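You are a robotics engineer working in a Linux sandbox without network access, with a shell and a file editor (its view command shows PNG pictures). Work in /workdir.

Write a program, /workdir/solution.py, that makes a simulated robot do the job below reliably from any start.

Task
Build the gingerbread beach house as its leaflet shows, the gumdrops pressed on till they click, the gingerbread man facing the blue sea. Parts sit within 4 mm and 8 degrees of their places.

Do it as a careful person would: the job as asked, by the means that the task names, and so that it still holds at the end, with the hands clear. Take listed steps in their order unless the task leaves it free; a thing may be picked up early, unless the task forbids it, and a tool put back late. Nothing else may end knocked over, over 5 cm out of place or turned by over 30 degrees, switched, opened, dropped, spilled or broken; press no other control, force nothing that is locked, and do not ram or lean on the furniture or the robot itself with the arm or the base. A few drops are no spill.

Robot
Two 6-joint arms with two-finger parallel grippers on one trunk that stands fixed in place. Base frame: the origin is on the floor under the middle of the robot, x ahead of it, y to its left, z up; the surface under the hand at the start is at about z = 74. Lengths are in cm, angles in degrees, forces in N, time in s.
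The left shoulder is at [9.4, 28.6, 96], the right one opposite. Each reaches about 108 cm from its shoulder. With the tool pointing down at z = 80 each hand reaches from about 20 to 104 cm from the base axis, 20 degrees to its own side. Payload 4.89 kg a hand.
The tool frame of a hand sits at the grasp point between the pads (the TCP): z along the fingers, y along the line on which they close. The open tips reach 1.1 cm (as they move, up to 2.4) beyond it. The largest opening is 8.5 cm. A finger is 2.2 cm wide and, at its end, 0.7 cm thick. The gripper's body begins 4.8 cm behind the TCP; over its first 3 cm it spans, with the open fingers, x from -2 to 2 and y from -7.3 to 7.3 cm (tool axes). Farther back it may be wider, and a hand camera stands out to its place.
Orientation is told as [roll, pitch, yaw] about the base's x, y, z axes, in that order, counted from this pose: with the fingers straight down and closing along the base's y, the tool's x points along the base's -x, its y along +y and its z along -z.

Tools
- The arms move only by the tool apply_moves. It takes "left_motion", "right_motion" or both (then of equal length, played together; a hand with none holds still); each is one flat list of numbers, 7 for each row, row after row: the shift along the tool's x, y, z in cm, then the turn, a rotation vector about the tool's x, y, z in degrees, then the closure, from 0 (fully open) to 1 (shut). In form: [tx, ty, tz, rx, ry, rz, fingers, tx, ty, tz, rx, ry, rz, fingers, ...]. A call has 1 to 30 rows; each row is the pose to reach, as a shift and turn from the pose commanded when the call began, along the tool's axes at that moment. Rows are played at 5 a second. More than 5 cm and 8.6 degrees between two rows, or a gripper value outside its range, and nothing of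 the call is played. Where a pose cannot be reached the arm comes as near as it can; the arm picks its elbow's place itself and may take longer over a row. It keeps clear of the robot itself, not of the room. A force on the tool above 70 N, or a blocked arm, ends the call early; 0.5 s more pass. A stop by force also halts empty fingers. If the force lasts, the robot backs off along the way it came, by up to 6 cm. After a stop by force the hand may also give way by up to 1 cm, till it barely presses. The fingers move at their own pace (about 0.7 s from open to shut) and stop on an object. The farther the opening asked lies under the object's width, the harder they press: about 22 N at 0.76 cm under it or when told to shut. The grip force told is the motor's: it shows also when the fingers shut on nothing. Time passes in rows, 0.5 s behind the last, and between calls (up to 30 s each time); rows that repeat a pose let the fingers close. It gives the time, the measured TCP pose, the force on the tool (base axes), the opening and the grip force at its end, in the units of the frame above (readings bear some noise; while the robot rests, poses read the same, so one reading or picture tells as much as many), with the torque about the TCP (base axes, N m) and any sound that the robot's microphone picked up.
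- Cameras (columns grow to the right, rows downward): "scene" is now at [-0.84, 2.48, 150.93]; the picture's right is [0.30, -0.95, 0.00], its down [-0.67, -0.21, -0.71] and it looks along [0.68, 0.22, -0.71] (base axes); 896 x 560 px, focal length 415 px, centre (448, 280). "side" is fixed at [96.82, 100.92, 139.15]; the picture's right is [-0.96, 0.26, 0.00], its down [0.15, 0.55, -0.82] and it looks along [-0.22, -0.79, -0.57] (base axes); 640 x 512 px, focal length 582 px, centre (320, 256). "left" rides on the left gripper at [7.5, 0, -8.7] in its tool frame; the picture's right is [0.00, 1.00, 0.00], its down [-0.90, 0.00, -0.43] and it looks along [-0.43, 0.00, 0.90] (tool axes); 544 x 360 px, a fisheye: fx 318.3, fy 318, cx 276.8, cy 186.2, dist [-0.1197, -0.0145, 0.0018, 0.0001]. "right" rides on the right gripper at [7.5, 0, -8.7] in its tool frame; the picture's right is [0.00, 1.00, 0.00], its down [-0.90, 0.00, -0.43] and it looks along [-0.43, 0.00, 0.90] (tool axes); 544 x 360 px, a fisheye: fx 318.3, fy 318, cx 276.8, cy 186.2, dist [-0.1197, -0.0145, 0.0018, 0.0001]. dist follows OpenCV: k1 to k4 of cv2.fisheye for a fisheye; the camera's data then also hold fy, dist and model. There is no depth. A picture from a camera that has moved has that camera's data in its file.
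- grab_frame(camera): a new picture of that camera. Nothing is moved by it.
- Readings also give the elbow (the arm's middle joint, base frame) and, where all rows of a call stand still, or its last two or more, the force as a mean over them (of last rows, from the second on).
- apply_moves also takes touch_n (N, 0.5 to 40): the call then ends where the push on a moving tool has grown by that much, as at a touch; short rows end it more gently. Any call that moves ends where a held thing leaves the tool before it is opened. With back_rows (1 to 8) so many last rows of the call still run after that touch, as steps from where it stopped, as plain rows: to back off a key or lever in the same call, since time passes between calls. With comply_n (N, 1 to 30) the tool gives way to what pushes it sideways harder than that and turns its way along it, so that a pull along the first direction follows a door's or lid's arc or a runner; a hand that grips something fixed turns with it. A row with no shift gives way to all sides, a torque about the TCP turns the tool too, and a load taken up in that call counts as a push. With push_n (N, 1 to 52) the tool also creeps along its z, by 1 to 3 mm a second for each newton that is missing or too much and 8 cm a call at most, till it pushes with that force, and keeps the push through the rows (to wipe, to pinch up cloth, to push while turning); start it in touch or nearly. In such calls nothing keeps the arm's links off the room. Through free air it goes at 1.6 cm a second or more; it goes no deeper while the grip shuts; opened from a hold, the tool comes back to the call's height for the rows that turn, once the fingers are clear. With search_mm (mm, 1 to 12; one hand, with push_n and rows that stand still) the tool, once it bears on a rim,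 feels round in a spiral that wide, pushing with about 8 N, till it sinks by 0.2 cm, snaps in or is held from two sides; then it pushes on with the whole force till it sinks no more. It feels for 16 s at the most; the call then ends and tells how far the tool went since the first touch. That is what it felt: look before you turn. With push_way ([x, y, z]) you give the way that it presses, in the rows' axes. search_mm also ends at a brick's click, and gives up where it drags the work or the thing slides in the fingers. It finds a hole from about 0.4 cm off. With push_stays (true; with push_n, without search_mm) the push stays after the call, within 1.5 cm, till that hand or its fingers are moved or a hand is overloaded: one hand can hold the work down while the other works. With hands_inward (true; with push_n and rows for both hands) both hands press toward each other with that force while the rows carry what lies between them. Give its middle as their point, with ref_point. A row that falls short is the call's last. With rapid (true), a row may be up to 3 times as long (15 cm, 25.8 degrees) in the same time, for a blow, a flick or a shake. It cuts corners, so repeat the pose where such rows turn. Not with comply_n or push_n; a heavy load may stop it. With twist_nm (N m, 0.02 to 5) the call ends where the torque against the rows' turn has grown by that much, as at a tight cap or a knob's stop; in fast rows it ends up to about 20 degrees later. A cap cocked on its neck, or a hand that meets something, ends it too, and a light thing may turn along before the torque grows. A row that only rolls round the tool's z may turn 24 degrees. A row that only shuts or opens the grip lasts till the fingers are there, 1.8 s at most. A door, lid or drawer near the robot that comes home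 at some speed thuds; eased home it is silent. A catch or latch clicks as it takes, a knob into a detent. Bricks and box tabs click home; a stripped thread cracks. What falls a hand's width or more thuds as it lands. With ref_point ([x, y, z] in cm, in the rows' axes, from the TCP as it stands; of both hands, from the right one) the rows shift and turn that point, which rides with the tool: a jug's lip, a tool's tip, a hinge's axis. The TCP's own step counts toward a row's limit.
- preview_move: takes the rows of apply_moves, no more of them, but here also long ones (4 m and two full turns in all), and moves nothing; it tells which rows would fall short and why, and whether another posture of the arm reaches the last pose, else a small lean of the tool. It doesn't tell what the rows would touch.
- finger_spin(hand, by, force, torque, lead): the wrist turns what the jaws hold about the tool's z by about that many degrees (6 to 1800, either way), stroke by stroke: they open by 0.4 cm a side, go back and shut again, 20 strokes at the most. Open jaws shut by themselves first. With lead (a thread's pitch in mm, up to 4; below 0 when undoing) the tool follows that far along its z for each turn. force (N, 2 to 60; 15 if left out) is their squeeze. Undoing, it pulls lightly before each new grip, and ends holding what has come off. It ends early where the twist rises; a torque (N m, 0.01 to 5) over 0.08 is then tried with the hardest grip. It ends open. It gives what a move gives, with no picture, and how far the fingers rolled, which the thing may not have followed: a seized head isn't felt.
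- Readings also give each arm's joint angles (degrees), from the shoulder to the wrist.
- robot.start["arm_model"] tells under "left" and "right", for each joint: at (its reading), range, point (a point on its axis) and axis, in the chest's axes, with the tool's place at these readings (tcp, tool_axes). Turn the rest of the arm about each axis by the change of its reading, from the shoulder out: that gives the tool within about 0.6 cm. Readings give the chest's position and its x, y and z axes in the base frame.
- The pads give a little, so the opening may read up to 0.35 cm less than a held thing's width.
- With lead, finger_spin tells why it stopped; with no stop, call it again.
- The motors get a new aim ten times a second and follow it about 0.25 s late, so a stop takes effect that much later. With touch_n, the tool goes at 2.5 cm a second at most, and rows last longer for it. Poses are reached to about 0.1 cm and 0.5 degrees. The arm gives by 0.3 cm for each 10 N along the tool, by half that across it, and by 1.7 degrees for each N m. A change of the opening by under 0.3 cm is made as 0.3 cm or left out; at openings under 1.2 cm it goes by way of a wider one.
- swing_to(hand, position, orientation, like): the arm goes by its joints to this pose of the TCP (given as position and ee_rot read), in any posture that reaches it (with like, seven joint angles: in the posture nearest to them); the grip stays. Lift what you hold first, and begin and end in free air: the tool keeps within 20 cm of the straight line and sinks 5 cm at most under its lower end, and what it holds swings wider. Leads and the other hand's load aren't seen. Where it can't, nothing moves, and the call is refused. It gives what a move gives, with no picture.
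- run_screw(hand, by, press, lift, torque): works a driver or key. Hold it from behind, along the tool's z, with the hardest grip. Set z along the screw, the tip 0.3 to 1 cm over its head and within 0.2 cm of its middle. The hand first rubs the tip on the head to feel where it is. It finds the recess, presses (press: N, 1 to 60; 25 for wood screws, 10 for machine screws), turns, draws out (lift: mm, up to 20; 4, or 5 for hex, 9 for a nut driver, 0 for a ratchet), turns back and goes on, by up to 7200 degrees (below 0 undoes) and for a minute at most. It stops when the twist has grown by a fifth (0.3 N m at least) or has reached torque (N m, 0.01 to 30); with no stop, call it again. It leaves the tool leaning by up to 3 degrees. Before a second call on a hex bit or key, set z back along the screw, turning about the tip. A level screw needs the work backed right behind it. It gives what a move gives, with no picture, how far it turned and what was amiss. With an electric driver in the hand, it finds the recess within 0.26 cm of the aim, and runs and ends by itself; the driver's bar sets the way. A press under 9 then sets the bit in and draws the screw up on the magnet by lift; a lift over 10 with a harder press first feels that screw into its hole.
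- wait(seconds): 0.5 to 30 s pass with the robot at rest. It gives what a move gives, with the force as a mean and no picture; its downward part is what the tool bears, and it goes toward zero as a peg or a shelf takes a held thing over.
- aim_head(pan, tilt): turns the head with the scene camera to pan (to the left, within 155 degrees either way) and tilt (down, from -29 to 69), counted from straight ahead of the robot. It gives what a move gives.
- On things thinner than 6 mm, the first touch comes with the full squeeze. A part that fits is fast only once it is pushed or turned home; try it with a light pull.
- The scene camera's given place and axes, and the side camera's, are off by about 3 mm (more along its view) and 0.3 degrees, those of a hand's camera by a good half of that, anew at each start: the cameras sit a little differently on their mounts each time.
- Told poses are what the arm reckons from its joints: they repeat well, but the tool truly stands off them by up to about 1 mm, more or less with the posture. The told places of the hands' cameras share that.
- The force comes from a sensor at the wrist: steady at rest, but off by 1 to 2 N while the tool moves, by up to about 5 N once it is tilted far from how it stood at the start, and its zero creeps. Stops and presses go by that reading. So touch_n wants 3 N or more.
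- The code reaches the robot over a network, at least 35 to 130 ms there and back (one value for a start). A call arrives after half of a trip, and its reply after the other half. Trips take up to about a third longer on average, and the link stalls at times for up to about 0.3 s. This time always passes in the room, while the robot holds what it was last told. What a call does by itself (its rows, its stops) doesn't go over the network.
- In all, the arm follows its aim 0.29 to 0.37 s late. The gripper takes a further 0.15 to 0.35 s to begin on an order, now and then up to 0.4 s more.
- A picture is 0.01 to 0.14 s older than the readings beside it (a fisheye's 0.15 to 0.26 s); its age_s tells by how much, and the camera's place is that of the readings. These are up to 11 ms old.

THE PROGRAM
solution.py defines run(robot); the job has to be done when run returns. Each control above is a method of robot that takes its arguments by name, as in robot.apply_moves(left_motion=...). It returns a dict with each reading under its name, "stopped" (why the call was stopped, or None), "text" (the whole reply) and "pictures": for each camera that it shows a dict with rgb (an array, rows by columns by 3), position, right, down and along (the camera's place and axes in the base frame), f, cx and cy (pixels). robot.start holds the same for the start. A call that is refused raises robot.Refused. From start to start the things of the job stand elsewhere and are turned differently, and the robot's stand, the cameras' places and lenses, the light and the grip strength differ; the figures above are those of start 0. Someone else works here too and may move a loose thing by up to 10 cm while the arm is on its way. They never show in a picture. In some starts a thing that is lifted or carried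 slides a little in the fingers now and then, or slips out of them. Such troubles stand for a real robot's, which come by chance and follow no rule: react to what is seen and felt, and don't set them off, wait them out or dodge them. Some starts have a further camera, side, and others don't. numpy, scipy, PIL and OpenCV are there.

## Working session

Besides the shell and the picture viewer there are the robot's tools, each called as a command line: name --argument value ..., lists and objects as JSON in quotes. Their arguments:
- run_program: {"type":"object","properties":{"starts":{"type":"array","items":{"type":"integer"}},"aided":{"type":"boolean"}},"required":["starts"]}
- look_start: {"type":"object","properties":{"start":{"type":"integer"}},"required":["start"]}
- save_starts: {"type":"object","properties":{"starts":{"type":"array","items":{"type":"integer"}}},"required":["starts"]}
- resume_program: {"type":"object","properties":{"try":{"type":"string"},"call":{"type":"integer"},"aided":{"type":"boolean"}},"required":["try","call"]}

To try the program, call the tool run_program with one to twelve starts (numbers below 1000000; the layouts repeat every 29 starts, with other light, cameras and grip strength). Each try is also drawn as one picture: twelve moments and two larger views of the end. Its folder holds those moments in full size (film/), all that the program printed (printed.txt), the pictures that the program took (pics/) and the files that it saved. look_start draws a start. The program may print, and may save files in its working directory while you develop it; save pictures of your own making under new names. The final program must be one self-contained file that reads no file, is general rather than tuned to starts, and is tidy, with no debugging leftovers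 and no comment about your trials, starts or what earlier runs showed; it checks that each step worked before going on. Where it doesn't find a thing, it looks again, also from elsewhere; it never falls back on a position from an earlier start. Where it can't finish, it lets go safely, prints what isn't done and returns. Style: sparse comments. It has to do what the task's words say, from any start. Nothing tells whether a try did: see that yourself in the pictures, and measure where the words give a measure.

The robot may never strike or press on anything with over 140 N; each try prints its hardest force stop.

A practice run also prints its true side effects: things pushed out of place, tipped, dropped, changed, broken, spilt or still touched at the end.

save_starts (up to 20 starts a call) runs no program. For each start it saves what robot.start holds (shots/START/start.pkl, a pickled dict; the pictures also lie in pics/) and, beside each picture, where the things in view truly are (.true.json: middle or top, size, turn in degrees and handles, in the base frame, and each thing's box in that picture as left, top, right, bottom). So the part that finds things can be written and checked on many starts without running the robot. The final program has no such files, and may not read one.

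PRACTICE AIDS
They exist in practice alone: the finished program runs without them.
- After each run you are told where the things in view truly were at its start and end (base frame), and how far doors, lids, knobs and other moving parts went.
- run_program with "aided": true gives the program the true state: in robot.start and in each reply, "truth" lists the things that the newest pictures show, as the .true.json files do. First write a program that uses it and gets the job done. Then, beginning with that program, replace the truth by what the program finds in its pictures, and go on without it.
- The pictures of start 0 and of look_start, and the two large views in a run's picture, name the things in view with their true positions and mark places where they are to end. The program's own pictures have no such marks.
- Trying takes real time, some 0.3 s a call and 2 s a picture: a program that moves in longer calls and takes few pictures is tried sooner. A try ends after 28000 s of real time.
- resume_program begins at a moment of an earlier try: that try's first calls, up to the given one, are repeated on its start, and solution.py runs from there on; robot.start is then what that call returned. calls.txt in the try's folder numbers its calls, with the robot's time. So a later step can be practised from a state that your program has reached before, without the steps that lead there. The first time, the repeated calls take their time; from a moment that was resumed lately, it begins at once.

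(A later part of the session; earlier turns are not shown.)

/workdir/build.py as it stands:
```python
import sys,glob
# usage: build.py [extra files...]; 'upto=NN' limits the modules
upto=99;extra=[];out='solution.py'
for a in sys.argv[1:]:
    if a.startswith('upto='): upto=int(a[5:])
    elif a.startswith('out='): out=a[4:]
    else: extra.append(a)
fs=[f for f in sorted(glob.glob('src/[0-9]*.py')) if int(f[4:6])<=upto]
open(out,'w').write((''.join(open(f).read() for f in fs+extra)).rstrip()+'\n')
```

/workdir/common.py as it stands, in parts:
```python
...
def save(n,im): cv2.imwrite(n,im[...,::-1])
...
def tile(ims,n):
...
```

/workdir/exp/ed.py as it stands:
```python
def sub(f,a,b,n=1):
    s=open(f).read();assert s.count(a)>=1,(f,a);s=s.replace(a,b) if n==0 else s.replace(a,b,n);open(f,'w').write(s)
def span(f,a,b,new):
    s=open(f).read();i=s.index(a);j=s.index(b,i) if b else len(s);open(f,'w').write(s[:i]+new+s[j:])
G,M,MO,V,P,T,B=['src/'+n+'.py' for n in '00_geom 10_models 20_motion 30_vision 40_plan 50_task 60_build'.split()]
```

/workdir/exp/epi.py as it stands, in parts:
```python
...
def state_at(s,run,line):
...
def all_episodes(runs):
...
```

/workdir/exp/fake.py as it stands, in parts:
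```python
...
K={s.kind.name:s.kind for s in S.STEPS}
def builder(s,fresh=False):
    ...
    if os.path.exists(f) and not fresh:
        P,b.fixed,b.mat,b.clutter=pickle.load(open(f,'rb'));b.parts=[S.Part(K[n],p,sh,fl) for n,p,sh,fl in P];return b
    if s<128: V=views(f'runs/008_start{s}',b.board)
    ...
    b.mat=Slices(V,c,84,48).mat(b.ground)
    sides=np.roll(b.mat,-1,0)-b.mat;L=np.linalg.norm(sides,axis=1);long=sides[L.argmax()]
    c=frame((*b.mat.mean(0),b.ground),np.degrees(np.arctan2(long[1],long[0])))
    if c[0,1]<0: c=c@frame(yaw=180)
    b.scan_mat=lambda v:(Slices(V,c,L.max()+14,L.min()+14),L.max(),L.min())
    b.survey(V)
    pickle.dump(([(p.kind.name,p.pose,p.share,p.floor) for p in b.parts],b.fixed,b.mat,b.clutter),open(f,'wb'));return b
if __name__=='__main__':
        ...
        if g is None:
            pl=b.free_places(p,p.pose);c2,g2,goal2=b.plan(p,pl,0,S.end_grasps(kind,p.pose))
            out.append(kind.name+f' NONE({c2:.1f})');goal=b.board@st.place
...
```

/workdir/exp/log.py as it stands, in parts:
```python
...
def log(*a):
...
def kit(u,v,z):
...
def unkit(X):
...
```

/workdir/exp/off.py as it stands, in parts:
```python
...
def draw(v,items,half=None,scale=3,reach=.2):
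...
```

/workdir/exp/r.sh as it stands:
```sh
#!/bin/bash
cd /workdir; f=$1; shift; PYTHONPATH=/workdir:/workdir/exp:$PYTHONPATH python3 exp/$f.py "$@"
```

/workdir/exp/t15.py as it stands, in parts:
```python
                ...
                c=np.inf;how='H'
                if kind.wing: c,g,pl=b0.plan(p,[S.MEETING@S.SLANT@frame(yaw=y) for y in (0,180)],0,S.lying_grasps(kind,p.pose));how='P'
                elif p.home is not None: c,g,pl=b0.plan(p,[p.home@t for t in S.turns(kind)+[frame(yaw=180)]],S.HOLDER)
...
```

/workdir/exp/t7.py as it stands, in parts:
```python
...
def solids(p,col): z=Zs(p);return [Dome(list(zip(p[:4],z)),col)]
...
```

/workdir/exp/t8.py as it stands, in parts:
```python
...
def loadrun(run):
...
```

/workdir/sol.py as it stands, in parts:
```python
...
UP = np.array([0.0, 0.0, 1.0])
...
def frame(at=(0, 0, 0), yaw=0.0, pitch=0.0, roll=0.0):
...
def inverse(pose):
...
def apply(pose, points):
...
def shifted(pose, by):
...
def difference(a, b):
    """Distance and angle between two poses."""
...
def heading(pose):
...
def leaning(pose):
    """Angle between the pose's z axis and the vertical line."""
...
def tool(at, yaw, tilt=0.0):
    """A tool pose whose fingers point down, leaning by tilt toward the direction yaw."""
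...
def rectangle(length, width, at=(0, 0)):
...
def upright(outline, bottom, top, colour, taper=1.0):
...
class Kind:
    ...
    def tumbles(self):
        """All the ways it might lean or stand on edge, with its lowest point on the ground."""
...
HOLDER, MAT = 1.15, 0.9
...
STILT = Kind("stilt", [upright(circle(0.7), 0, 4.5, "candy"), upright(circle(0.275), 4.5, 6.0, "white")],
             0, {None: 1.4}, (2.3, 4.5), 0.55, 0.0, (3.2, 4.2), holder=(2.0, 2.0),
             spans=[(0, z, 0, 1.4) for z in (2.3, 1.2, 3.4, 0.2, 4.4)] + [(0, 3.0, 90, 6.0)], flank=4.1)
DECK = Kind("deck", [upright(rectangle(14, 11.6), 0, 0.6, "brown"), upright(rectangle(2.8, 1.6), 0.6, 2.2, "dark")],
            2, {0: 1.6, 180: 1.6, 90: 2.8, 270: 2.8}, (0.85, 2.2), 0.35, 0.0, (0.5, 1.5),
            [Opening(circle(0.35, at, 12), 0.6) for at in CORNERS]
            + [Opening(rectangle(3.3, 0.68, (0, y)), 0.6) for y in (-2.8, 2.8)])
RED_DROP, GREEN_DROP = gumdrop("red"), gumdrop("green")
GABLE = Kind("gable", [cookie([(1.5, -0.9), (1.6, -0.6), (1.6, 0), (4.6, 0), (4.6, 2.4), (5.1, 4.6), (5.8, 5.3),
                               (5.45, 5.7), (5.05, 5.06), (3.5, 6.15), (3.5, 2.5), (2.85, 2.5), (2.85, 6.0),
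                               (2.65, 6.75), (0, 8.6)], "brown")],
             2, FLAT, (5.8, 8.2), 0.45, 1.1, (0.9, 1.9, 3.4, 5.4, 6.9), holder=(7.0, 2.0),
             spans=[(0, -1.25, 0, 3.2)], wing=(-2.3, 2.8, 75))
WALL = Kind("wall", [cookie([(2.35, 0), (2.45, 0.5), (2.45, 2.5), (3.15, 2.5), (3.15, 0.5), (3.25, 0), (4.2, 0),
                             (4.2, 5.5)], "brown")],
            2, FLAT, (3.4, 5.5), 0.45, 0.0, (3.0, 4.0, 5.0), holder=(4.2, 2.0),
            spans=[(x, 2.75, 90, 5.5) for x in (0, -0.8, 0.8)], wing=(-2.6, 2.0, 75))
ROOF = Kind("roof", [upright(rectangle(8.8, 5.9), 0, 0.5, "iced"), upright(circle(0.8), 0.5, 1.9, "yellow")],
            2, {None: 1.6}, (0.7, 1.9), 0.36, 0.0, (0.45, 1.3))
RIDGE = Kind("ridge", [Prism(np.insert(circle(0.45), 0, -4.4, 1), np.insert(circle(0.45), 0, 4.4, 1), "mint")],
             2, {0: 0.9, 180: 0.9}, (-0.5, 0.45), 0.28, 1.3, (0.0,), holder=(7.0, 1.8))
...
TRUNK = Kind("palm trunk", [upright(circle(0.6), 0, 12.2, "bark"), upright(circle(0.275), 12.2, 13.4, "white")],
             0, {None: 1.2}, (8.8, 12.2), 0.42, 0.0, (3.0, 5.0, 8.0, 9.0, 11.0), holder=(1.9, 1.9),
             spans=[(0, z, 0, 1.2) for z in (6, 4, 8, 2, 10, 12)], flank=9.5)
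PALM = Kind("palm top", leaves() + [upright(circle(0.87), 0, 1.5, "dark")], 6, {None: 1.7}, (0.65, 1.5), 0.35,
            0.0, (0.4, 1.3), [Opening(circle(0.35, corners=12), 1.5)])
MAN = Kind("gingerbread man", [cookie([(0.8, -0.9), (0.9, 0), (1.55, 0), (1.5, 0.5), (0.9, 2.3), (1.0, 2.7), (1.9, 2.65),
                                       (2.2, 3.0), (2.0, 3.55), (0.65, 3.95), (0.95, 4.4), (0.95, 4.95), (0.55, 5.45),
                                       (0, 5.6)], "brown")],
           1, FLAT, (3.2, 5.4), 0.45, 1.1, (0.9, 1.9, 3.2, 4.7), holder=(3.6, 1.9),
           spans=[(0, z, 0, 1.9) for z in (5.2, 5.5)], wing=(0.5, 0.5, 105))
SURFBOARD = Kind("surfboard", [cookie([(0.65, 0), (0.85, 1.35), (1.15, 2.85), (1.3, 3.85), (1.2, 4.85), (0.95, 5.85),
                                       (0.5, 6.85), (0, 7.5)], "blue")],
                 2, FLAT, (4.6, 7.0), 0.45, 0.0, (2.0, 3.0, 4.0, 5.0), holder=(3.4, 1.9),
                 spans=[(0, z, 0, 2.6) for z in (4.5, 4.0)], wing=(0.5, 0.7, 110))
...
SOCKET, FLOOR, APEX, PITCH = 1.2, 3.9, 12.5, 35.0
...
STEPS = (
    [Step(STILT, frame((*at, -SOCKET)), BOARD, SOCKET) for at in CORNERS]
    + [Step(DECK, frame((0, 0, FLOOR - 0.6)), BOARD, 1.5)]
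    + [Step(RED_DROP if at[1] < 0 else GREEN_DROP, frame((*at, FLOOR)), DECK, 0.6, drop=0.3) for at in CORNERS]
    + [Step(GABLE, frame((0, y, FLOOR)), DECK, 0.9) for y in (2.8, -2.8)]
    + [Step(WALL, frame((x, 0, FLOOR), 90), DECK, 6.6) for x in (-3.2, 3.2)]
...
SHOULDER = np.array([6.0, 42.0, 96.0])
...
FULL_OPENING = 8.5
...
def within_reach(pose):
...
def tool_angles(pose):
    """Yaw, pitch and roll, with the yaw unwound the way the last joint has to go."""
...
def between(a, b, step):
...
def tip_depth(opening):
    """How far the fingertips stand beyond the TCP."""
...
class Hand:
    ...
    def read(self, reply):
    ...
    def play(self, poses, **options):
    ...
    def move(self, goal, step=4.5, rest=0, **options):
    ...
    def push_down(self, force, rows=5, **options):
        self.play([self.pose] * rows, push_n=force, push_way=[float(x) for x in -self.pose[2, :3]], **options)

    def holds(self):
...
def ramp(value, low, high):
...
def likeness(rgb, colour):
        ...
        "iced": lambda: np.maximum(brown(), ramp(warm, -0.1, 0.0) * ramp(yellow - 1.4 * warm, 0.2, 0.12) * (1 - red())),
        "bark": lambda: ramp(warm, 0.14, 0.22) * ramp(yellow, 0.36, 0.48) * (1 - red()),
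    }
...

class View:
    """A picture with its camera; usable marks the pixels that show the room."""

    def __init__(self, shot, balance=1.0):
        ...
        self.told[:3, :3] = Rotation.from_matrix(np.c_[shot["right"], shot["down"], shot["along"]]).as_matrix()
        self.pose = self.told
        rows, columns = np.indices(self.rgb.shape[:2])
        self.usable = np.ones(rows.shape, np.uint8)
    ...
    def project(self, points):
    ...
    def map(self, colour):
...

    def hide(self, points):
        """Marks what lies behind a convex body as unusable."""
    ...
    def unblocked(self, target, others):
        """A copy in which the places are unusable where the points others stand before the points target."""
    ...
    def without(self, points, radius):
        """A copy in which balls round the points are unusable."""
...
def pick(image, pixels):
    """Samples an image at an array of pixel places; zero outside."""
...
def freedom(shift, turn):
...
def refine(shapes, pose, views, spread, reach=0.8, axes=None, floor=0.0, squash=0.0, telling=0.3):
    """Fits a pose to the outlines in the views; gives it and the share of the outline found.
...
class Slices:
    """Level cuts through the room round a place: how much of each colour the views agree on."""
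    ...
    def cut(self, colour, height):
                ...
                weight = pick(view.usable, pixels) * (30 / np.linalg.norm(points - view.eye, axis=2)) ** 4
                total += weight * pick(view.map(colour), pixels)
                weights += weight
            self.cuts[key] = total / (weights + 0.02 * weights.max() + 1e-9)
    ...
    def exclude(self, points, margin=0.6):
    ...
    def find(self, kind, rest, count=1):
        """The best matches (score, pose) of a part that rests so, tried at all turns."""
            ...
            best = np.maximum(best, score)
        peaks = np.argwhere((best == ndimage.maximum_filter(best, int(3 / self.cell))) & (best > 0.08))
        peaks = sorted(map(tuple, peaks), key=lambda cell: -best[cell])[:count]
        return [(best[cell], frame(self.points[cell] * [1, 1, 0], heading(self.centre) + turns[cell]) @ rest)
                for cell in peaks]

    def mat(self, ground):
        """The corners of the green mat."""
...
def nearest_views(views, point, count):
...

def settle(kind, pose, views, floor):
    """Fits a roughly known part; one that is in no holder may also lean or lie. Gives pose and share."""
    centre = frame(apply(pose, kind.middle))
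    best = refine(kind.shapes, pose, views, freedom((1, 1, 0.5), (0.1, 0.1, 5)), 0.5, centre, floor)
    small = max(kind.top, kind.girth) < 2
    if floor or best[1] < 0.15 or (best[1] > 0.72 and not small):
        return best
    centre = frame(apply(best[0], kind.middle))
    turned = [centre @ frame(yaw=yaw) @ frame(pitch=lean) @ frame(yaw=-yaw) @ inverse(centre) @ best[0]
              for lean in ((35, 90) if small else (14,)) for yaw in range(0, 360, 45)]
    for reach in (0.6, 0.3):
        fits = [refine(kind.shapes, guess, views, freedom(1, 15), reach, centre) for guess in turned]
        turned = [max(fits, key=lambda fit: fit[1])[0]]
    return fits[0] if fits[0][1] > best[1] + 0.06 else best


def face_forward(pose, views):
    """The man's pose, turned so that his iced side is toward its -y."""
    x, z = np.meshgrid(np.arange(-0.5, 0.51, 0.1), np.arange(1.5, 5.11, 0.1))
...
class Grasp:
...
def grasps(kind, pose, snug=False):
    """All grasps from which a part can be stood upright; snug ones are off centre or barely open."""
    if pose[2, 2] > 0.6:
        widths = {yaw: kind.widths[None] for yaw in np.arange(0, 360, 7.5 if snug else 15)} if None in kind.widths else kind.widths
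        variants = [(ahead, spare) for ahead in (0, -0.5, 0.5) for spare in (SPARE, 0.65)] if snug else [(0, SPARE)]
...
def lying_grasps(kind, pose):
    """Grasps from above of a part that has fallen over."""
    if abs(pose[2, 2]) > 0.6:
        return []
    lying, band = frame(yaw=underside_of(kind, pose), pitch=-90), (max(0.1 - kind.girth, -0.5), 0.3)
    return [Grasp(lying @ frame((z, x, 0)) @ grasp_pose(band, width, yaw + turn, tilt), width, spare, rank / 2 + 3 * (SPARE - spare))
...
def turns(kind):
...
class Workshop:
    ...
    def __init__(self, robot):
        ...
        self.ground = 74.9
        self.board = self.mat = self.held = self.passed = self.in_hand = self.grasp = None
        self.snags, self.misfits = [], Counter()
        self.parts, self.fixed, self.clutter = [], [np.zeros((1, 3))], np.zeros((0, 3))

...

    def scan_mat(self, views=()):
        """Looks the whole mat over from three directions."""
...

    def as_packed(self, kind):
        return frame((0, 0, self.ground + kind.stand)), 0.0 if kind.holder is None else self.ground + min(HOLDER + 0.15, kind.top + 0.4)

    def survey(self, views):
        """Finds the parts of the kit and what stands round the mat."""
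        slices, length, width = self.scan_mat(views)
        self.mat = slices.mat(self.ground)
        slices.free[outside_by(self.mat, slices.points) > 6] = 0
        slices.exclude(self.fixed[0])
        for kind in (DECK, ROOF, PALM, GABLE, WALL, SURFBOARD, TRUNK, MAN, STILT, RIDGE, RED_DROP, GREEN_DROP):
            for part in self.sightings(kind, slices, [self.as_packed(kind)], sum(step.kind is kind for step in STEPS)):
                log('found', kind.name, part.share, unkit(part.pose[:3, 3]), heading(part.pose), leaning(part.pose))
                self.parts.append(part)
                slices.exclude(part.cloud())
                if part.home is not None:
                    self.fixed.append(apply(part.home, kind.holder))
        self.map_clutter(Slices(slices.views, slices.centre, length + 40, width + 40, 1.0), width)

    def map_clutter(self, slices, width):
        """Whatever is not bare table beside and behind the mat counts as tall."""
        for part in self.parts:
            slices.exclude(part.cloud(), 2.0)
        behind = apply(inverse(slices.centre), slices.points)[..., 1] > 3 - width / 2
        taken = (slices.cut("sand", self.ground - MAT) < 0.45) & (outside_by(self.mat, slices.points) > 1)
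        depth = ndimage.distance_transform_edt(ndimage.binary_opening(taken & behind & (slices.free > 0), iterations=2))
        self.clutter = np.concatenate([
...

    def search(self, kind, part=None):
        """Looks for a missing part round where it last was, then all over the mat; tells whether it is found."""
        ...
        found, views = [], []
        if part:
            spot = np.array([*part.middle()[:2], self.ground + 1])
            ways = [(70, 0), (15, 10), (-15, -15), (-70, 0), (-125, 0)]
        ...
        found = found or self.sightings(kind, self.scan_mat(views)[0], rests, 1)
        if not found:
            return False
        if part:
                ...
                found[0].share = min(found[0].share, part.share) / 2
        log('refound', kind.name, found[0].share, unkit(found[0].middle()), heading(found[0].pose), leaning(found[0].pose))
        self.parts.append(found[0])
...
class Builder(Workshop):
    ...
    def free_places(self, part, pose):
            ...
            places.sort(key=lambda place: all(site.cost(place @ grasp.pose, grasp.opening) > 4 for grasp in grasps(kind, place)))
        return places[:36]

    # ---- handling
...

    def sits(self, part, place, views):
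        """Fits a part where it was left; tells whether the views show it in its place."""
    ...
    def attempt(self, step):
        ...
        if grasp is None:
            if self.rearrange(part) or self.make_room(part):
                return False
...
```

```bash
cd /workdir && PYTHONPATH=exp python3 - <<'E'
from ed import *
sub(M,'upright(rectangle(14, 11.6), 0, 0.6, "brown")','upright(rectangle(14, 11.6), 0, 0.6, "iced")')
sub(M,'''(0, 5.6)], "brown")]''','''(0, 5.6)], "iced")]''')
sub(V,'''    """A picture with its camera; usable marks the pixels that show the room."""
''','''    """A picture with its camera; usable marks the pixels that show the room, before is an older view from there."""
''')
sub(V,"        self.pose = self.told\n","        self.pose, self.before = self.told, None\n")
sub(V,'''    def hide(self, points):''','''    def changed(self, points):
        """How surely (0 to 1) the points look other than they did before."""
        if self.before is None:
            return 1.0
        then, now = (np.log(pick(cv2.blur(view.rgb, (3, 3)), view.project(points)) + 4) for view in (self.before, self))
        return np.maximum(ramp(np.linalg.norm(now - then, axis=2), 0.15, 0.35), 1 - pick(self.before.usable, self.before.project(points)))

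    def hide(self, points):''')
sub(V,"total += weight * pick(view.map(colour), pixels)\n","total += weight * pick(view.map(colour), pixels) * view.changed(points)\n")
sub(V,'''    def mat(self, ground):''','''    def blobs(self, kind, ground, count):
        """The middles of the largest bodies of a kind's colour."""
        heights = ground + np.arange(-0.5, 9, 0.8)
        mass = np.array([ndimage.gaussian_filter(ramp(self.cut(kind.solids[0].colour, height), 0.35, 0.8),
                                                 (0.5 + np.ptp(kind.cloud, axis=0).max() / 7) / self.cell) for height in heights])
        total = mass.sum(0)
        log('blobs', [(round(float(total[c]), 2), unkit(self.points[c])[:2].round().tolist()) for c in self.peaks(total, 0.02, 5)])
        return [self.points[cell] * [1, 1, 0] + UP * np.average(heights, weights=mass[:, cell[0], cell[1]] ** 2)
                for cell in self.peaks(total, 0.02, count)]

    def peaks(self, score, least, count):
        cells = np.argwhere((score == ndimage.maximum_filter(score, int(3 / self.cell))) & (score > least))
        return sorted(map(tuple, cells), key=lambda cell: -score[cell])[:count]

    def mat(self, ground):''')
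span(V,"        peaks = np.argwhere((best","\n    def blobs",'''        return [(best[cell], frame(self.points[cell] * [1, 1, 0], heading(self.centre) + turns[cell]) @ rest)
                for cell in self.peaks(best, 0.08, count)]
''')
span(V,"def settle(","def face_forward",'''def settle(kind, pose, views, floor):
    """Fits a roughly known part; one in no holder may also lean or lie. Gives (pose, share) pairs, the likelier first."""
    centre = frame(apply(pose, kind.middle))
    level = refine(kind.shapes, pose, views, freedom((1, 1, 0.5), (0.1, 0.1, 5)), 0.5, centre, floor, telling=0.7)
    small = max(kind.top, kind.girth) < 2
    if floor or level[1] < 0.1 or (level[1] > 0.72 and not small):
        return [level]
    centre = frame(apply(level[0], kind.middle))
    guesses = [centre @ frame(yaw=yaw) @ frame(pitch=lean) @ frame(yaw=-yaw) @ inverse(centre) @ level[0]
               for lean in ((35, 90, 180) if small else (14,)) for yaw in range(0, 360, 45)]
    for reach in (0.6, 0.3):
        free = max((refine(kind.shapes, guess, views, freedom(1, 15), reach, centre, telling=0.7) for guess in guesses),
                   key=lambda fit: fit[1])
        guesses = [free[0]]
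    return [free, level] if free[1] > level[1] + 0.06 else [level, free]


''')
# ---- workshop
sub(T,"        self.snags, self.misfits = [], Counter()\n","        self.snags, self.misfits, self.first_scan = [], Counter(), []\n")
span(T,"    def scan_mat(","    def as_packed",'''    def mat_frame(self):
        """The mat's middle, with x along its length, and its length and width."""
        sides = np.roll(self.mat, -1, 0) - self.mat
        lengths = np.linalg.norm(sides, axis=1)
        long = sides[lengths.argmax()]
        centre = frame((*self.mat.mean(0), self.ground), np.degrees(np.arctan2(long[1], long[0])))
        return centre @ frame(yaw=180 * (centre[0, 1] < 0)), lengths.max(), lengths.min()

    def over_mat(self, views, margin, cell=0.25):
        centre, length, width = self.mat_frame()
        return Slices(views, centre, length + 2 * margin, width + 2 * margin, cell)

    def scan_mat(self):
        """Looks the whole mat over from three directions."""
        centre, length, width = self.mat_frame()
        spots = [(0.4, 0.25, 0), (0.35, -0.3, 0), (0.1, -0.1, 0), (-0.25, -0.25, 0)]
        spots += [(x, y, 90) for y, order in ((0.25, 1), (-0.25, -1)) for x in np.linspace(0.4, -0.4, 5)[::order]]
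        spots += [(0.42, -0.25, 180), (0.3, 0.25, 180), (0.05, -0.3, 180), (-0.3, -0.35, 180), (-0.35, -0.05, 180), (-0.3, 0.2, 180)]
        return [self.look_at(apply(centre, (x * length, y * width, 0)), (heading(centre) + turn + 180) % 360 - 180, 29)
                for x, y, turn in spots]

    def credible(self, part):
        """Whether a fitted part rests on something and is not inside a known thing."""
        cloud = part.cloud()
        gaps = cKDTree(self.others(None) if part.floor else self.things()).query(cloud)[0]
        least, most = ((cloud[:, 2] - self.floor(cloud, margin)).min() for margin in (0.5, -0.5))
        rests = part.floor or (most > -0.6 and min(least, gaps.min()) < 0.45)
        return rests and np.mean(gaps[cloud[:, 2] > np.percentile(cloud[:, 2], 60) - 0.05] < 0.35) < 0.15

    def sightings(self, kind, slices, rests, count, least=0.5):
        """The likeliest parts of a kind in the slices that are not known yet; rests pairs poses with floors."""
        matches = [(*match, floor) for rest, floor in rests for match in slices.find(kind, rest, count + 3)]
        rated = []
        for score, pose, floor in sorted(matches, key=lambda match: -match[0])[:count + 1 + min(2 * len(rests), 18)]:
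            views = self.unblocked(nearest_views(slices.views, apply(pose, kind.middle), 7), Part(kind, pose, 0, floor))
            fits = [Part(kind, *fit, floor) for fit in settle(kind, pose, views, floor)] if len(views) >= 2 else []
            rated += [(score * part.share ** 4, part) for part in fits if self.credible(part)][:1]
        log('sightings', kind.name, [(round(float(m), 2), round(float(p.share), 2), round(np.degrees(np.arccos(p.pose[2, 2].clip(-1, 1))))) for m, p in rated])
        found = []
        for merit, part in sorted(rated, key=lambda entry: -entry[0]):
            known = [other for other in self.parts + found if other.kind is kind and not other.lost]
            if part.share > least and all(np.linalg.norm(other.middle() - part.middle()) > 1.2 + kind.girth for other in known):
                found.append(part)
        if kind is MAN:
            for part in found[:count]:
                part.pose = face_forward(part.pose, nearest_views(slices.views, part.middle(), 14))
                part.home = part.pose if part.floor else None
        return found[:count]

''')
span(T,"    def survey(","    def map_clutter",'''    def survey(self, views):
        """Finds the parts of the kit and what stands round the mat."""
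        scan = self.scan_mat()
        slices = self.over_mat(views + scan, 7)
        self.mat = slices.mat(self.ground)
        slices.free[outside_by(self.mat, slices.points) > 6] = 0
        slices.exclude(self.fixed[0])
        for kind in (DECK, ROOF, PALM, GABLE, WALL, SURFBOARD, TRUNK, MAN, STILT, RIDGE, RED_DROP, GREEN_DROP):
            for part in self.sightings(kind, slices, [self.as_packed(kind)], sum(step.kind is kind for step in STEPS)):
                log('found', kind.name, part.share, unkit(part.pose[:3, 3]), heading(part.pose), np.degrees(np.arccos(part.pose[2, 2].clip(-1, 1))))
                self.parts.append(part)
                slices.exclude(part.cloud())
                if part.home is not None:
                    self.fixed.append(apply(part.home, kind.holder))
        self.first_scan = [view.without(self.others(None), 0.4) for view in scan]
        self.map_clutter(self.over_mat(slices.views, 20, 1.0))

''')
sub(T,"def map_clutter(self, slices, width):","def map_clutter(self, slices):")
sub(T,"[..., 1] > 3 - width / 2","[..., 1] > 3 - self.mat_frame()[2] / 2")
span(T,"    def search(","        if not found:\n            return False",'''    def novelties(self, kind, scan):
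        """The places where a new scan shows a kind's colour that neither the first one nor a known thing accounts for."""
        colour, alike = kind.solids[0].colour, [np.zeros((1, 3))]
        for cloud in self.fixed[1:] + [part.cloud() for part in self.parts if not part.lost]:
            if sum(pick(view.map(colour), view.project(cloud)).mean() for view in nearest_views(scan, cloud.mean(0), 4)) > 0.6:
                alike.append(cloud)
        views = [view.without(np.concatenate(alike), 0.45) for view in scan]
        for view, before in zip(views, self.first_scan):
            view.before = before
        return self.over_mat(views, 14, 0.5).blobs(kind, self.ground, 3)

    def look_closely(self, kind, spot, scan):
        """Looks at a place from all round for a part that may rest there in any way."""
        views = [self.look_at(spot, yaw, 23, tilt) for yaw, tilt in ((-150, 10), (-100, 20), (-50, 0), (0, 20), (50, 10), (100, 20))]
        size = np.ptp(kind.cloud, axis=0).max()
        slices = Slices(views + nearest_views(scan, spot, 3), frame(spot), 1.6 * size + 9, 1.6 * size + 9, 0.25 if size < 10 else 0.35)
        slices.free[np.linalg.norm((slices.points - spot)[..., :2], axis=2) > 2 + size / 3] = 0
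        return self.sightings(kind, slices, self.resting(kind, kind.rests() + kind.tumbles()), 1, 0.36)

    def resting(self, kind, rests):
        """The rests on each level that a part may have come down on, and the one in its holder."""
        levels = [self.ground - MAT, self.ground, self.board[2, 3], self.board[2, 3] + FLOOR]
        return [(shifted(rest, level * UP), 0.0) for rest in rests for level in levels] + [self.as_packed(kind)]

    def search(self, kind, part=None):
        """Looks for a missing part, first where something has changed; tells whether it is found."""
        self.hand.opening = FULL_OPENING
        scan, found = [self.look_from(view.told @ inverse(self.mount)) for view in self.first_scan], []
        for spot in self.novelties(kind, scan) if part else []:
            found = found or self.look_closely(kind, spot, scan)
        if not found:
            slices = self.over_mat(scan, 7)
            for rough in self.sightings(kind, slices, self.resting(kind, kind.rests()), 2, 0.3):
                found = found or [part for part in self.look_closely(kind, rough.middle(), scan) if part.share > 0.5]
''')
sub(T,"heading(found[0].pose), leaning(found[0].pose))","heading(found[0].pose), np.degrees(np.arccos(found[0].pose[2, 2].clip(-1, 1))))")
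E
python3 build.py out=sol.py; grep -n "leaning" src/*.py
```

```text
src/00_geom.py:75:def leaning(pose):
src/00_geom.py:81:    """A tool pose whose fingers point down, leaning by tilt toward the direction yaw."""
src/40_plan.py:117:        return ((leaning(pose) / 30) ** 2 + 4 * low_camera + 8 * tightness + 6 * doubts
src/60_build.py:68:        level = leaning(part.pose) < 2
```

```bash
cd /workdir && PYTHONPATH=exp python3 - <<'E'
from ed import *
sub(P,"    if pose[2, 2] > 0.6:\n        widths","    if pose[2, 2] > 0.6 or kind.wing:\n        widths")
sub(P,'''    """Grasps from above of a part that has fallen over."""
    if abs(pose[2, 2]) > 0.6:
        return []
''','''    """Grasps of a part that has fallen over; a round one that is upside down is taken so as to lay it on its side."""
    if pose[2, 2] < -0.6 and kind.flank:
        width = kind.widths[None]
        return [Grasp(frame((0, 0, 0.7), roll=180) @ tool((0, 0, 0), yaw, tilt) @ frame((0, 0, -tip_depth(width))), width)
                for yaw in range(0, 360, 15) for tilt in (42, -42, 48, -48)]
    if abs(pose[2, 2]) > 0.6:
        return []
''')
sub(B,'''        return places[:36]
''','''        return [place @ turn for place in places[:10] for turn in turns(kind)] if pose[2, 2] < -0.6 else places[:36]
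''')
sub(B,'''    def sits(self''','''    def way_out(self, part):
        """The level shift that brings a loose part into the most room without crowding it on the way."""
        cloud, things = part.cloud(), self.things(part)
        tree = cKDTree(things[things[:, 2] > cloud[:, 2].min() + 0.3, :2])
        on_edge = part.kind.wing and abs(part.pose[2, 1]) < 0.5

        def crowding(shift):
            points = cloud[::3] + shift
            room = np.minimum(tree.query(points[:, :2])[0], 3 - outside_by(self.mat, points))
            return np.exp(-room / 1.5).mean() + max(np.linalg.norm(points.mean(0)[:2] - SHOULDER[:2]) - 80, 0) / 200

        ways = [way for yaw in range(0, 360, 15) for way in [frame(yaw=yaw)[:3, 0]] if not on_edge or abs(way @ part.pose[:3, 1]) > 0.7]
        paths = [way * np.arange(1, length + 1)[:, None] for way in ways for length in (4, 7, 10)]
        return min(paths, key=lambda path: max(map(crowding, path)) + crowding(path[-1]) + len(path) / 400)[-1]

    def shove(self, part):
        """Draws a part that offers no grip into the open, with the shut fingers on it; tells whether it could."""
        hand, cloud, shift = self.hand, part.cloud(), self.way_out(part)
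        site = self.site(part, [part.middle(), part.middle() + shift], 1.5)
        rated = []
        for spot in cloud[::len(cloud) // 12 + 1]:
            top = np.array([*spot[:2], cloud[np.linalg.norm((cloud - spot)[:, :2], axis=1) < 1.0, 2].max()])
            rated += [(site.cost(pose, 0.0) + np.linalg.norm((top - part.middle())[:2]), pose)
                      for yaw in range(-180, 180, 30) for tilt in (0, 14, -14, 26)
                      for pose in [tool(top, yaw, tilt) @ frame((0, 0, -tip_depth(0)))]]
        for cost, pose in sorted(rated, key=lambda entry: entry[0]):
            if cost < np.inf and all(site.cost(shifted(pose, shift * share), 0.0) < np.inf for share in (0.25, 0.5, 0.75, 1)):
                log('\\nSTEP shove', part.kind.name, unkit(part.middle()), unkit(part.middle() + shift), cost, tool_angles(pose))
                hand.opening, part.lost = 0.0, True
                self.travel(within_reach(shifted(pose, 2 * UP)))
                hand.move(shifted(pose, -0.6 * UP), step=0.25, rest=1, touch_n=3)
                hand.play(between(hand.pose, shifted(hand.pose, shift), 0.4), push_n=4, push_way=hand.downward())
                self.go(between(hand.pose, within_reach(shifted(hand.pose, 6 * UP)), 1.5))
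                return True
        return False

    def sits(self''')
sub(B,"if self.rearrange(part) or self.make_room(part):","if self.rearrange(part) or (not part.floor and self.shove(part)) or self.make_room(part):")
sub(MO,'''        self.play([self.pose] * rows, push_n=force, push_way=[float(x) for x in -self.pose[2, :3]], **options)
''','''        self.play([self.pose] * rows, push_n=force, push_way=self.downward(), **options)

    def downward(self):
        return [float(x) for x in -self.pose[2, :3]]
''')
E
python3 build.py out=sol.py; PYTHONPATH=exp python3 - <<'E'
from ed import *
sub('exp/fake.py','''    sides=np.roll(b.mat,-1,0)-b.mat;L=np.linalg.norm(sides,axis=1);long=sides[L.argmax()]
    c=frame((*b.mat.mean(0),b.ground),np.degrees(np.arctan2(long[1],long[0])))
    if c[0,1]<0: c=c@frame(yaw=180)
    b.scan_mat=lambda v:(Slices(V,c,L.max()+14,L.min()+14),L.max(),L.min())
    b.survey(V)''','''    b.scan_mat=lambda:V[7:]
    b.survey(V[:7])''')
E
cat > exp/t22.py <<'E'
# novelty stage on recorded episodes with a rescan
from epi import *
for s,run,name,T,P,res,line in all_episodes(sorted(glob.glob('runs/021_*'))):
    if len(P)<25: continue
    b0=builder(s);first=b0.others(None)
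    b,cur=state_at(s,run,line);kind=K[name];L,B,view=loadrun(run);scan=[view(i,8.5) for i in P[5:25]]
    b.first_scan=[view(i,8.5).without(first,.4) for i in range(9,29)]
    print(s,name,max(T,key=lambda t:t[2]) if T else None,np.round(max(difference(a.told,c.told)[0] for a,c in zip(scan,b.first_scan)),1));t=time.time()
    os.environ['V']='1';sp=b.novelties(kind,scan);del os.environ['V'];print('  ',[unkit(x).round(1).tolist() for x in sp],round(time.time()-t))
E
exp/r.sh t22
```

```text
196 red gumdrop None 0.5
blobs []
   [] 2
196 palm trunk ([15.13, 26.3, 74.6], 124.0, 90.0) 0.4
blobs [(2.29, [-6.0, 5.0]), (0.66, [-41.0, -25.0]), (0.42, [16.0, 25.0]), (0.27, [-11.0, 27.0]), (0.26, [46.0, 12.0])]
   [[-6.1, 4.5, 76.1], [-41.2, -24.9, 80.0], [16.4, 24.5, 75.3]] 2
197 gable ([-23.9, 4.1, 80.2], -143.0, 77.0) 1.8
blobs [(3.41, [-24.0, 4.0]), (1.5, [-40.0, -25.0]), (0.81, [-23.0, -27.0]), (0.54, [-51.0, -23.0]), (0.51, [-6.0, -26.0])]
   [[-24.1, 4.4, 80.0], [-39.5, -25.1, 79.5], [-23.0, -26.6, 80.0]] 2
197 palm trunk ([14.71, 6.93, 76.5], -68.0, 81.0) 1.8
blobs [(5.45, [-22.0, 8.0]), (4.44, [-5.0, 3.0]), (3.35, [-40.0, -24.0]), (1.59, [-23.0, -24.0]), (0.89, [-7.0, -29.0])]
   [[-21.6, 8.4, 77.3], [-5.1, 3.4, 76.7], [-40.0, -24.1, 78.9]] 2
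199 gable ([-18.03, 3.75, 80.7], -138.0, 37.0) 1.4
blobs [(2.93, [-18.0, 4.0]), (1.56, [-41.0, -24.0]), (1.18, [-51.0, -24.0]), (0.98, [-4.0, -31.0]), (0.94, [36.0, -30.0])]
   [[-18.0, 4.5, 79.3], [-41.0, -24.0, 79.4], [-50.5, -23.5, 78.5]] 2
199 palm trunk ([8.7, 13.51, 77.1], 123.0, 90.0) 1.3
blobs [(3.12, [-17.0, 4.0]), (2.59, [-6.0, 3.0]), (1.53, [6.0, 12.0]), (1.44, [-41.0, -24.0]), (1.22, [-5.0, -31.0])]
   [[-17.0, 4.5, 79.0], [-5.5, 3.5, 76.7], [6.0, 12.5, 77.8]] 2
200 gable ([-24.61, 0.57, 79.1], -135.0, 30.0) 0.9
blobs [(3.6, [-23.0, -0.0]), (0.56, [-41.0, -24.0]), (0.41, [30.0, -22.0]), (0.22, [21.0, -28.0]), (0.19, [12.0, -29.0])]
   [[-23.1, -0.0, 78.7], [-41.1, -24.1, 79.5], [30.4, -22.0, 80.6]] 2
201 gable ([-5.87, 16.19, 78.5], -135.0, 159.0) 0.4
blobs [(1.01, [-6.0, 16.0]), (0.25, [-41.0, -27.0]), (0.1, [-26.0, -26.0]), (0.08, [-18.0, -31.0]), (0.08, [-6.0, -31.0])]
   [[-6.0, 16.0, 80.8], [-41.0, -26.5, 80.0], [-25.5, -26.0, 81.0]] 2
```

```bash
cd /workdir && cat > exp/t23.py <<'E'
from epi import *
ims=[]
for s,run,name,T,P,res,line in all_episodes(sorted(glob.glob('runs/021_*'))):
    if (s,name) not in ((197,'palm trunk'),(199,'palm trunk'),(196,'palm trunk')): continue
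    L,B,view=loadrun(run);scan=[view(i,8.5) for i in P[5:25]];X=kit(*T[0][0]);v=nearest_views(scan,X,2)[0];c=v.project(X)
    cut=lambda im:cv2.resize(cv2.getRectSubPix(im,(200,200),tuple(c.tolist())),None,fx=2,fy=2)
    ims+=[cut(np.clip(v.rgb,0,255).astype(np.uint8)),cut(np.repeat((v.map('bark')*255).astype(np.uint8)[...,None],3,2))]
    ax=frame(yaw=T[0][1]+90)[:3,0]
    line_=X+ax*np.arange(-5,5,.25)[:,None];rgb=pick(v.rgb,v.project(line_))[:,0];lg_=np.log(rgb+4)
    print(s,np.c_[lg_[:,0]-lg_[:,1],lg_[:,1]-lg_[:,2],np.log(224)-lg_.max(1)][:12].round(2).T)
save('o.png',tile(ims[::2]+ims[1::2],3))
E
exp/r.sh t23
```

```text
196 [[0.27 0.2  0.22 0.21 0.21 0.31 0.3  0.19 0.21 0.2  0.21 0.28]
 [0.47 0.44 0.51 0.49 0.44 0.43 0.43 0.43 0.48 0.5  0.42 0.43]
 [0.63 0.14 0.08 0.03 0.17 0.67 0.63 0.1  0.01 0.02 0.11 0.65]]
197 [[-0.24 -0.25 -0.25 -0.23 -0.21 -0.14 -0.03  0.06  0.08  0.12  0.16  0.17]
 [ 0.36  0.36  0.37  0.39  0.42  0.51  0.45  0.36  0.38  0.41  0.46  0.48]
 [ 0.78  0.79  0.86  0.88  0.98  0.97  0.98  0.8   0.34 -0.07 -0.09 -0.1 ]]
199 [[0.21 0.22 0.28 0.31 0.22 0.21 0.21 0.2  0.23 0.32 0.24 0.21]
 [0.51 0.46 0.43 0.45 0.46 0.51 0.52 0.49 0.48 0.48 0.47 0.52]
 [0.14 0.22 0.68 0.76 0.29 0.1  0.09 0.11 0.46 0.9  0.39 0.13]]
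```

View /workdir/o.png

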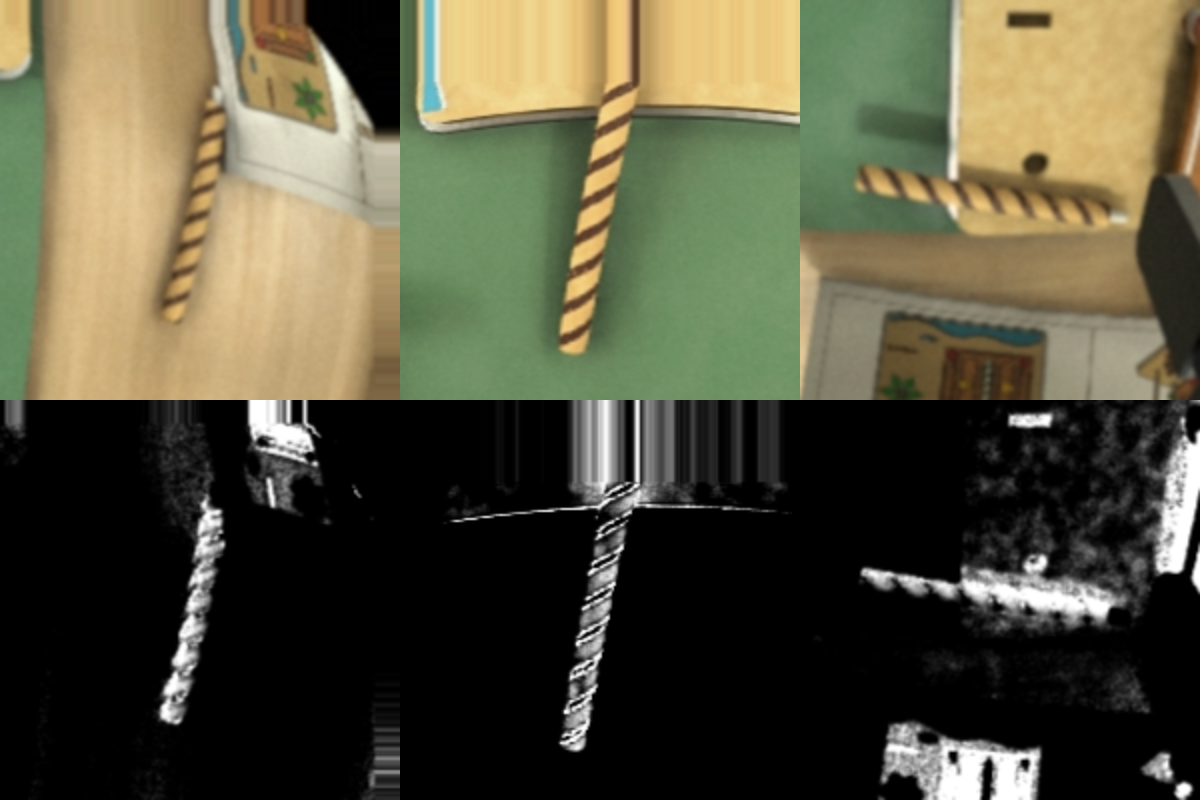

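```bash
cd /workdir && PYTHONPATH=exp python3 - <<'E'
from ed import *
sub(V,'''"bark": lambda: ramp(warm, 0.14, 0.22) * ramp(yellow, 0.36, 0.48) * (1 - red()),''','''"bark": lambda: ramp(warm, 0.13, 0.21) * ramp(yellow + np.maximum(warm - 0.2, 0), 0.36, 0.48) * (1 - red()),''')
sub(V,"total = mass.sum(0)\n","total = mass.sum(0) * self.free\n")
sub(T,"        self.board = self.mat = self.held","        self.board = self.mat = self.table = self.held")
sub(T,'''        depth = ndimage.distance_transform_edt(ndimage.binary_opening(taken''','''        self.table = cKDTree(slices.points[ndimage.binary_opening(~taken), :2])
        depth = ndimage.distance_transform_edt(ndimage.binary_opening(taken''')
span(T,"    def novelties(","    def look_closely",'''    def unexplained(self, kind, scan, anew):
        """Slices of the table without the known things of a kind's colour and, if anew, without all that has not changed."""
        colour, alike = kind.solids[0].colour, [np.zeros((1, 3))]
        for cloud in self.fixed[1:] + [part.cloud() for part in self.parts if not part.lost]:
            if sum(pick(view.map(colour), view.project(cloud)).mean() for view in nearest_views(scan, cloud.mean(0), 4)) > 0.6:
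                alike.append(cloud)
        views = [view.without(np.concatenate(alike), 0.45) for view in scan]
        for view, before in zip(views, self.first_scan):
            view.before = before if anew else None
        slices = self.over_mat(views, 14, 0.3)
        slices.free[self.table.query(slices.points[..., :2])[0] > 1.5] = 0
        return slices

''')
span(T,"    def search(","        if part:\n            self.parts.remove",'''    def search(self, kind, part=None):
        """Looks for a missing part all over the table; tells whether it is found."""
        self.hand.opening = FULL_OPENING
        scan = [self.look_from(view.told @ inverse(self.mount)) for view in self.first_scan]
        slices, found, tried = self.unexplained(kind, scan, part is not None), [], []
        likely = [rough.middle() for rough in self.sightings(kind, slices, self.resting(kind, kind.rests()), 2, 0.3)]
        for spot in likely + slices.blobs(kind, self.ground, 3):
            if all(fit.share < 0.55 for fit in found) and all(np.linalg.norm(spot - other) > 2.5 for other in tried):
                tried.append(spot)
                found += self.look_closely(kind, spot, scan)
        if not found:
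            return False
        best = max(found, key=lambda fit: fit.share)
''')
s=open(T).read();i=s.index("        if part:\n            self.parts.remove");s=s[:i]+s[i:].replace('found[0]','best');open(T,'w').write(s)
sub('exp/fake.py',"P,b.fixed,b.mat,b.clutter=pickle.load","P,b.fixed,b.mat,b.clutter,b.table=pickle.load")
sub('exp/fake.py',"b.fixed,b.mat,b.clutter),open","b.fixed,b.mat,b.clutter,b.table),open")
sub('exp/fake.py',"S.end_grasps","S.lying_grasps")
E
python3 build.py out=sol.py; rm exp/state*.pkl; cat > exp/t24.py <<'E'
from fake import *
for s in map(int,sys.argv[1:]):
    t=time.time();b=builder(s,True)
    print(s,len(b.parts),round(time.time()-t),' '.join(f"{p.kind.name[:2]}{p.share:.2f}"+(f'/{np.degrees(np.arccos(p.pose[2,2])):.0f}' if p.pose[2,2]<.998 else '') for p in b.parts).replace('0.','.'),flush=True)
E
(exp/r.sh t24 195 196 197 198 186 187 182 | grep -v icing) & (exp/r.sh t24 199 200 201 202 190 191 157 | grep -v icing); wait
```

```text
199 20 73 de.64 ro.65 ro.60 pa.58 ga.71 ga.65 wa.80 wa.85 su.73 pa.71 gi.73 st.68 st.67 st.64 st.61 ri.62 re.88 re.86 gr.89 gr.76
200 20 57 de.63 ro.68 ro.60 pa.63 ga.80 ga.69 wa.88 wa.84 su.73 pa.75 gi.76 st.71 st.70 st.62 st.63 ri.70 re.93 re.91/112 gr.88 gr.88
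201 20 58 de.65 ro.68 ro.61 pa.67 ga.78 ga.72 wa.87 wa.84 su.76 pa.72 gi.78 st.69 st.69 st.66 st.65 ri.65 re.92 re.81 gr.88 gr.82
202 20 57 de.66 ro.69 ro.65 pa.62 ga.79 ga.80 wa.92 wa.86 su.72 pa.73 gi.76 st.68 st.66 st.66 st.62 ri.69 re.89 re.83/33 gr.88 gr.87
190 20 56 de.70 ro.71 ro.66 pa.60 ga.77 ga.71 wa.84 wa.83 su.75 pa.74 gi.77 st.73 st.70 st.68 st.63 ri.74 re.91 re.84/91 gr.86 gr.84/38
191 20 49 de.65 ro.72 ro.68 pa.66 ga.78 ga.66 wa.88 wa.83 su.72 pa.76 gi.70 st.71 st.68 st.65 st.57 ri.68 re.88 re.80 gr.82 gr.83
157 20 65 de.68 ro.67 ro.63/18 pa.62 ga.83 ga.77 wa.83 wa.84 su.72 pa.71 gi.75 st.66 st.65 st.66 st.58 ri.71 re.87 re.83 gr.83 gr.81
195 20 76 de.58 ro.64 ro.55 pa.62 ga.73 ga.64 wa.85 wa.82 su.71 pa.70 gi.73 st.66 st.62 st.62 st.56 ri.62 re.92 re.88 gr.83 gr.74/90
196 20 62 de.63 ro.65 ro.62 pa.58 ga.73 ga.74 wa.87 wa.73 su.70 pa.71 gi.70 st.67 st.64 st.62 st.58 ri.60 re.87 re.86/90 gr.79 gr.75
197 20 60 de.70 ro.71 ro.68 pa.63 ga.80 ga.82 wa.89 wa.85 su.73 pa.78 gi.75 st.76 st.67 st.66 st.59 ri.75 re.93 re.91 gr.87 gr.84/94
198 20 65 de.71 ro.71 ro.62 pa.61 ga.81 ga.79 wa.87 wa.86 su.75 pa.72 gi.77 st.73 st.73 st.71 st.65 ri.70 re.92 re.91/177 gr.86 gr.84
186 20 52 de.73 ro.65 ro.66/19 pa.64 ga.82 ga.83 wa.89 wa.85 su.74 pa.74 gi.75 st.69 st.69 st.63 st.66 ri.69 re.90 re.88 gr.85 gr.83
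187 20 52 de.72 ro.65 ro.63 pa.61 ga.81 ga.81 wa.85 wa.85 su.75 pa.73 gi.75 st.72 st.71 st.67 st.67 ri.72 re.93 re.87 gr.86 gr.83/93
182 20 51 de.66 ro.66 ro.64 pa.59 ga.76 ga.76 wa.81 wa.79 su.74 pa.72 gi.73 st.67 st.65 st.63 st.58 ri.64 re.89 re.84 gr.76 gr.81/92
```

```bash
cd /workdir && PYTHONPATH=exp python3 - <<'E'
from ed import *
sub(V,"0.5, centre, floor, telling=0.7)","0.5, centre, floor, telling=0.45 if floor else 0.7)")
E
python3 build.py out=sol.py; cat > exp/t25.py <<'E'
from fake import *
ims=[]
for s in (195,196,197,202,187,182,200,190):
    b=builder(s);run=sorted(glob.glob(f'runs/*_start{s}'))[-1];L,B,view=loadrun(run);V=[view(i,8.5) for i in range(2,29)]
    p=[p for p in b.parts if 'gum' in p.kind.name and p.pose[2,2]<.99][0];print(s,unkit(p.middle()).round(1),[unkit(q.middle())[:2].round().tolist() for q in b.parts if 'gum' in q.kind.name])
    for v in nearest_views(V,p.middle(),4):
        im=draw(v,[(p.kind.shapes,p.pose)],None,4,.16);c=(v.project(p.middle())+.5)*4;ims.append(cv2.getRectSubPix(im,(180,180),tuple(c.tolist())))
save('o.png',tile(ims,8))
E
exp/r.sh t25
```

```text
195 [-26.1 -18.6  74.8] [[25.0, 1.0], [26.0, 9.0], [18.0, 11.0], [-26.0, -19.0]]
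196 [ 12.9 -18.5  74.8] [[20.0, 13.0], [13.0, -18.0], [30.0, -2.0], [19.0, -1.0]]
197 [-18.7 -18.5  74.8] [[16.0, 10.0], [7.0, -16.0], [9.0, -4.0], [-19.0, -19.0]]
202 [-25.4 -17.9  75.2] [[13.0, -9.0], [-25.0, -18.0], [16.0, 3.0], [16.0, 9.0]]
187 [ 35.  -17.4  74.9] [[29.0, 7.0], [29.0, -3.0], [8.0, -13.0], [35.0, -17.0]]
182 [ 12.4 -18.4  74.8] [[14.0, 7.0], [26.0, -3.0], [14.0, -5.0], [12.0, -18.0]]
200 [-10.1 -19.6  74.8] [[23.0, 5.0], [-10.0, -20.0], [19.0, 4.0], [15.0, 9.0]]
190 [ 25.2 -18.7  74.9] [[-4.0, -17.0], [25.0, -19.0], [6.0, -6.0], [34.0, 1.0]]
```

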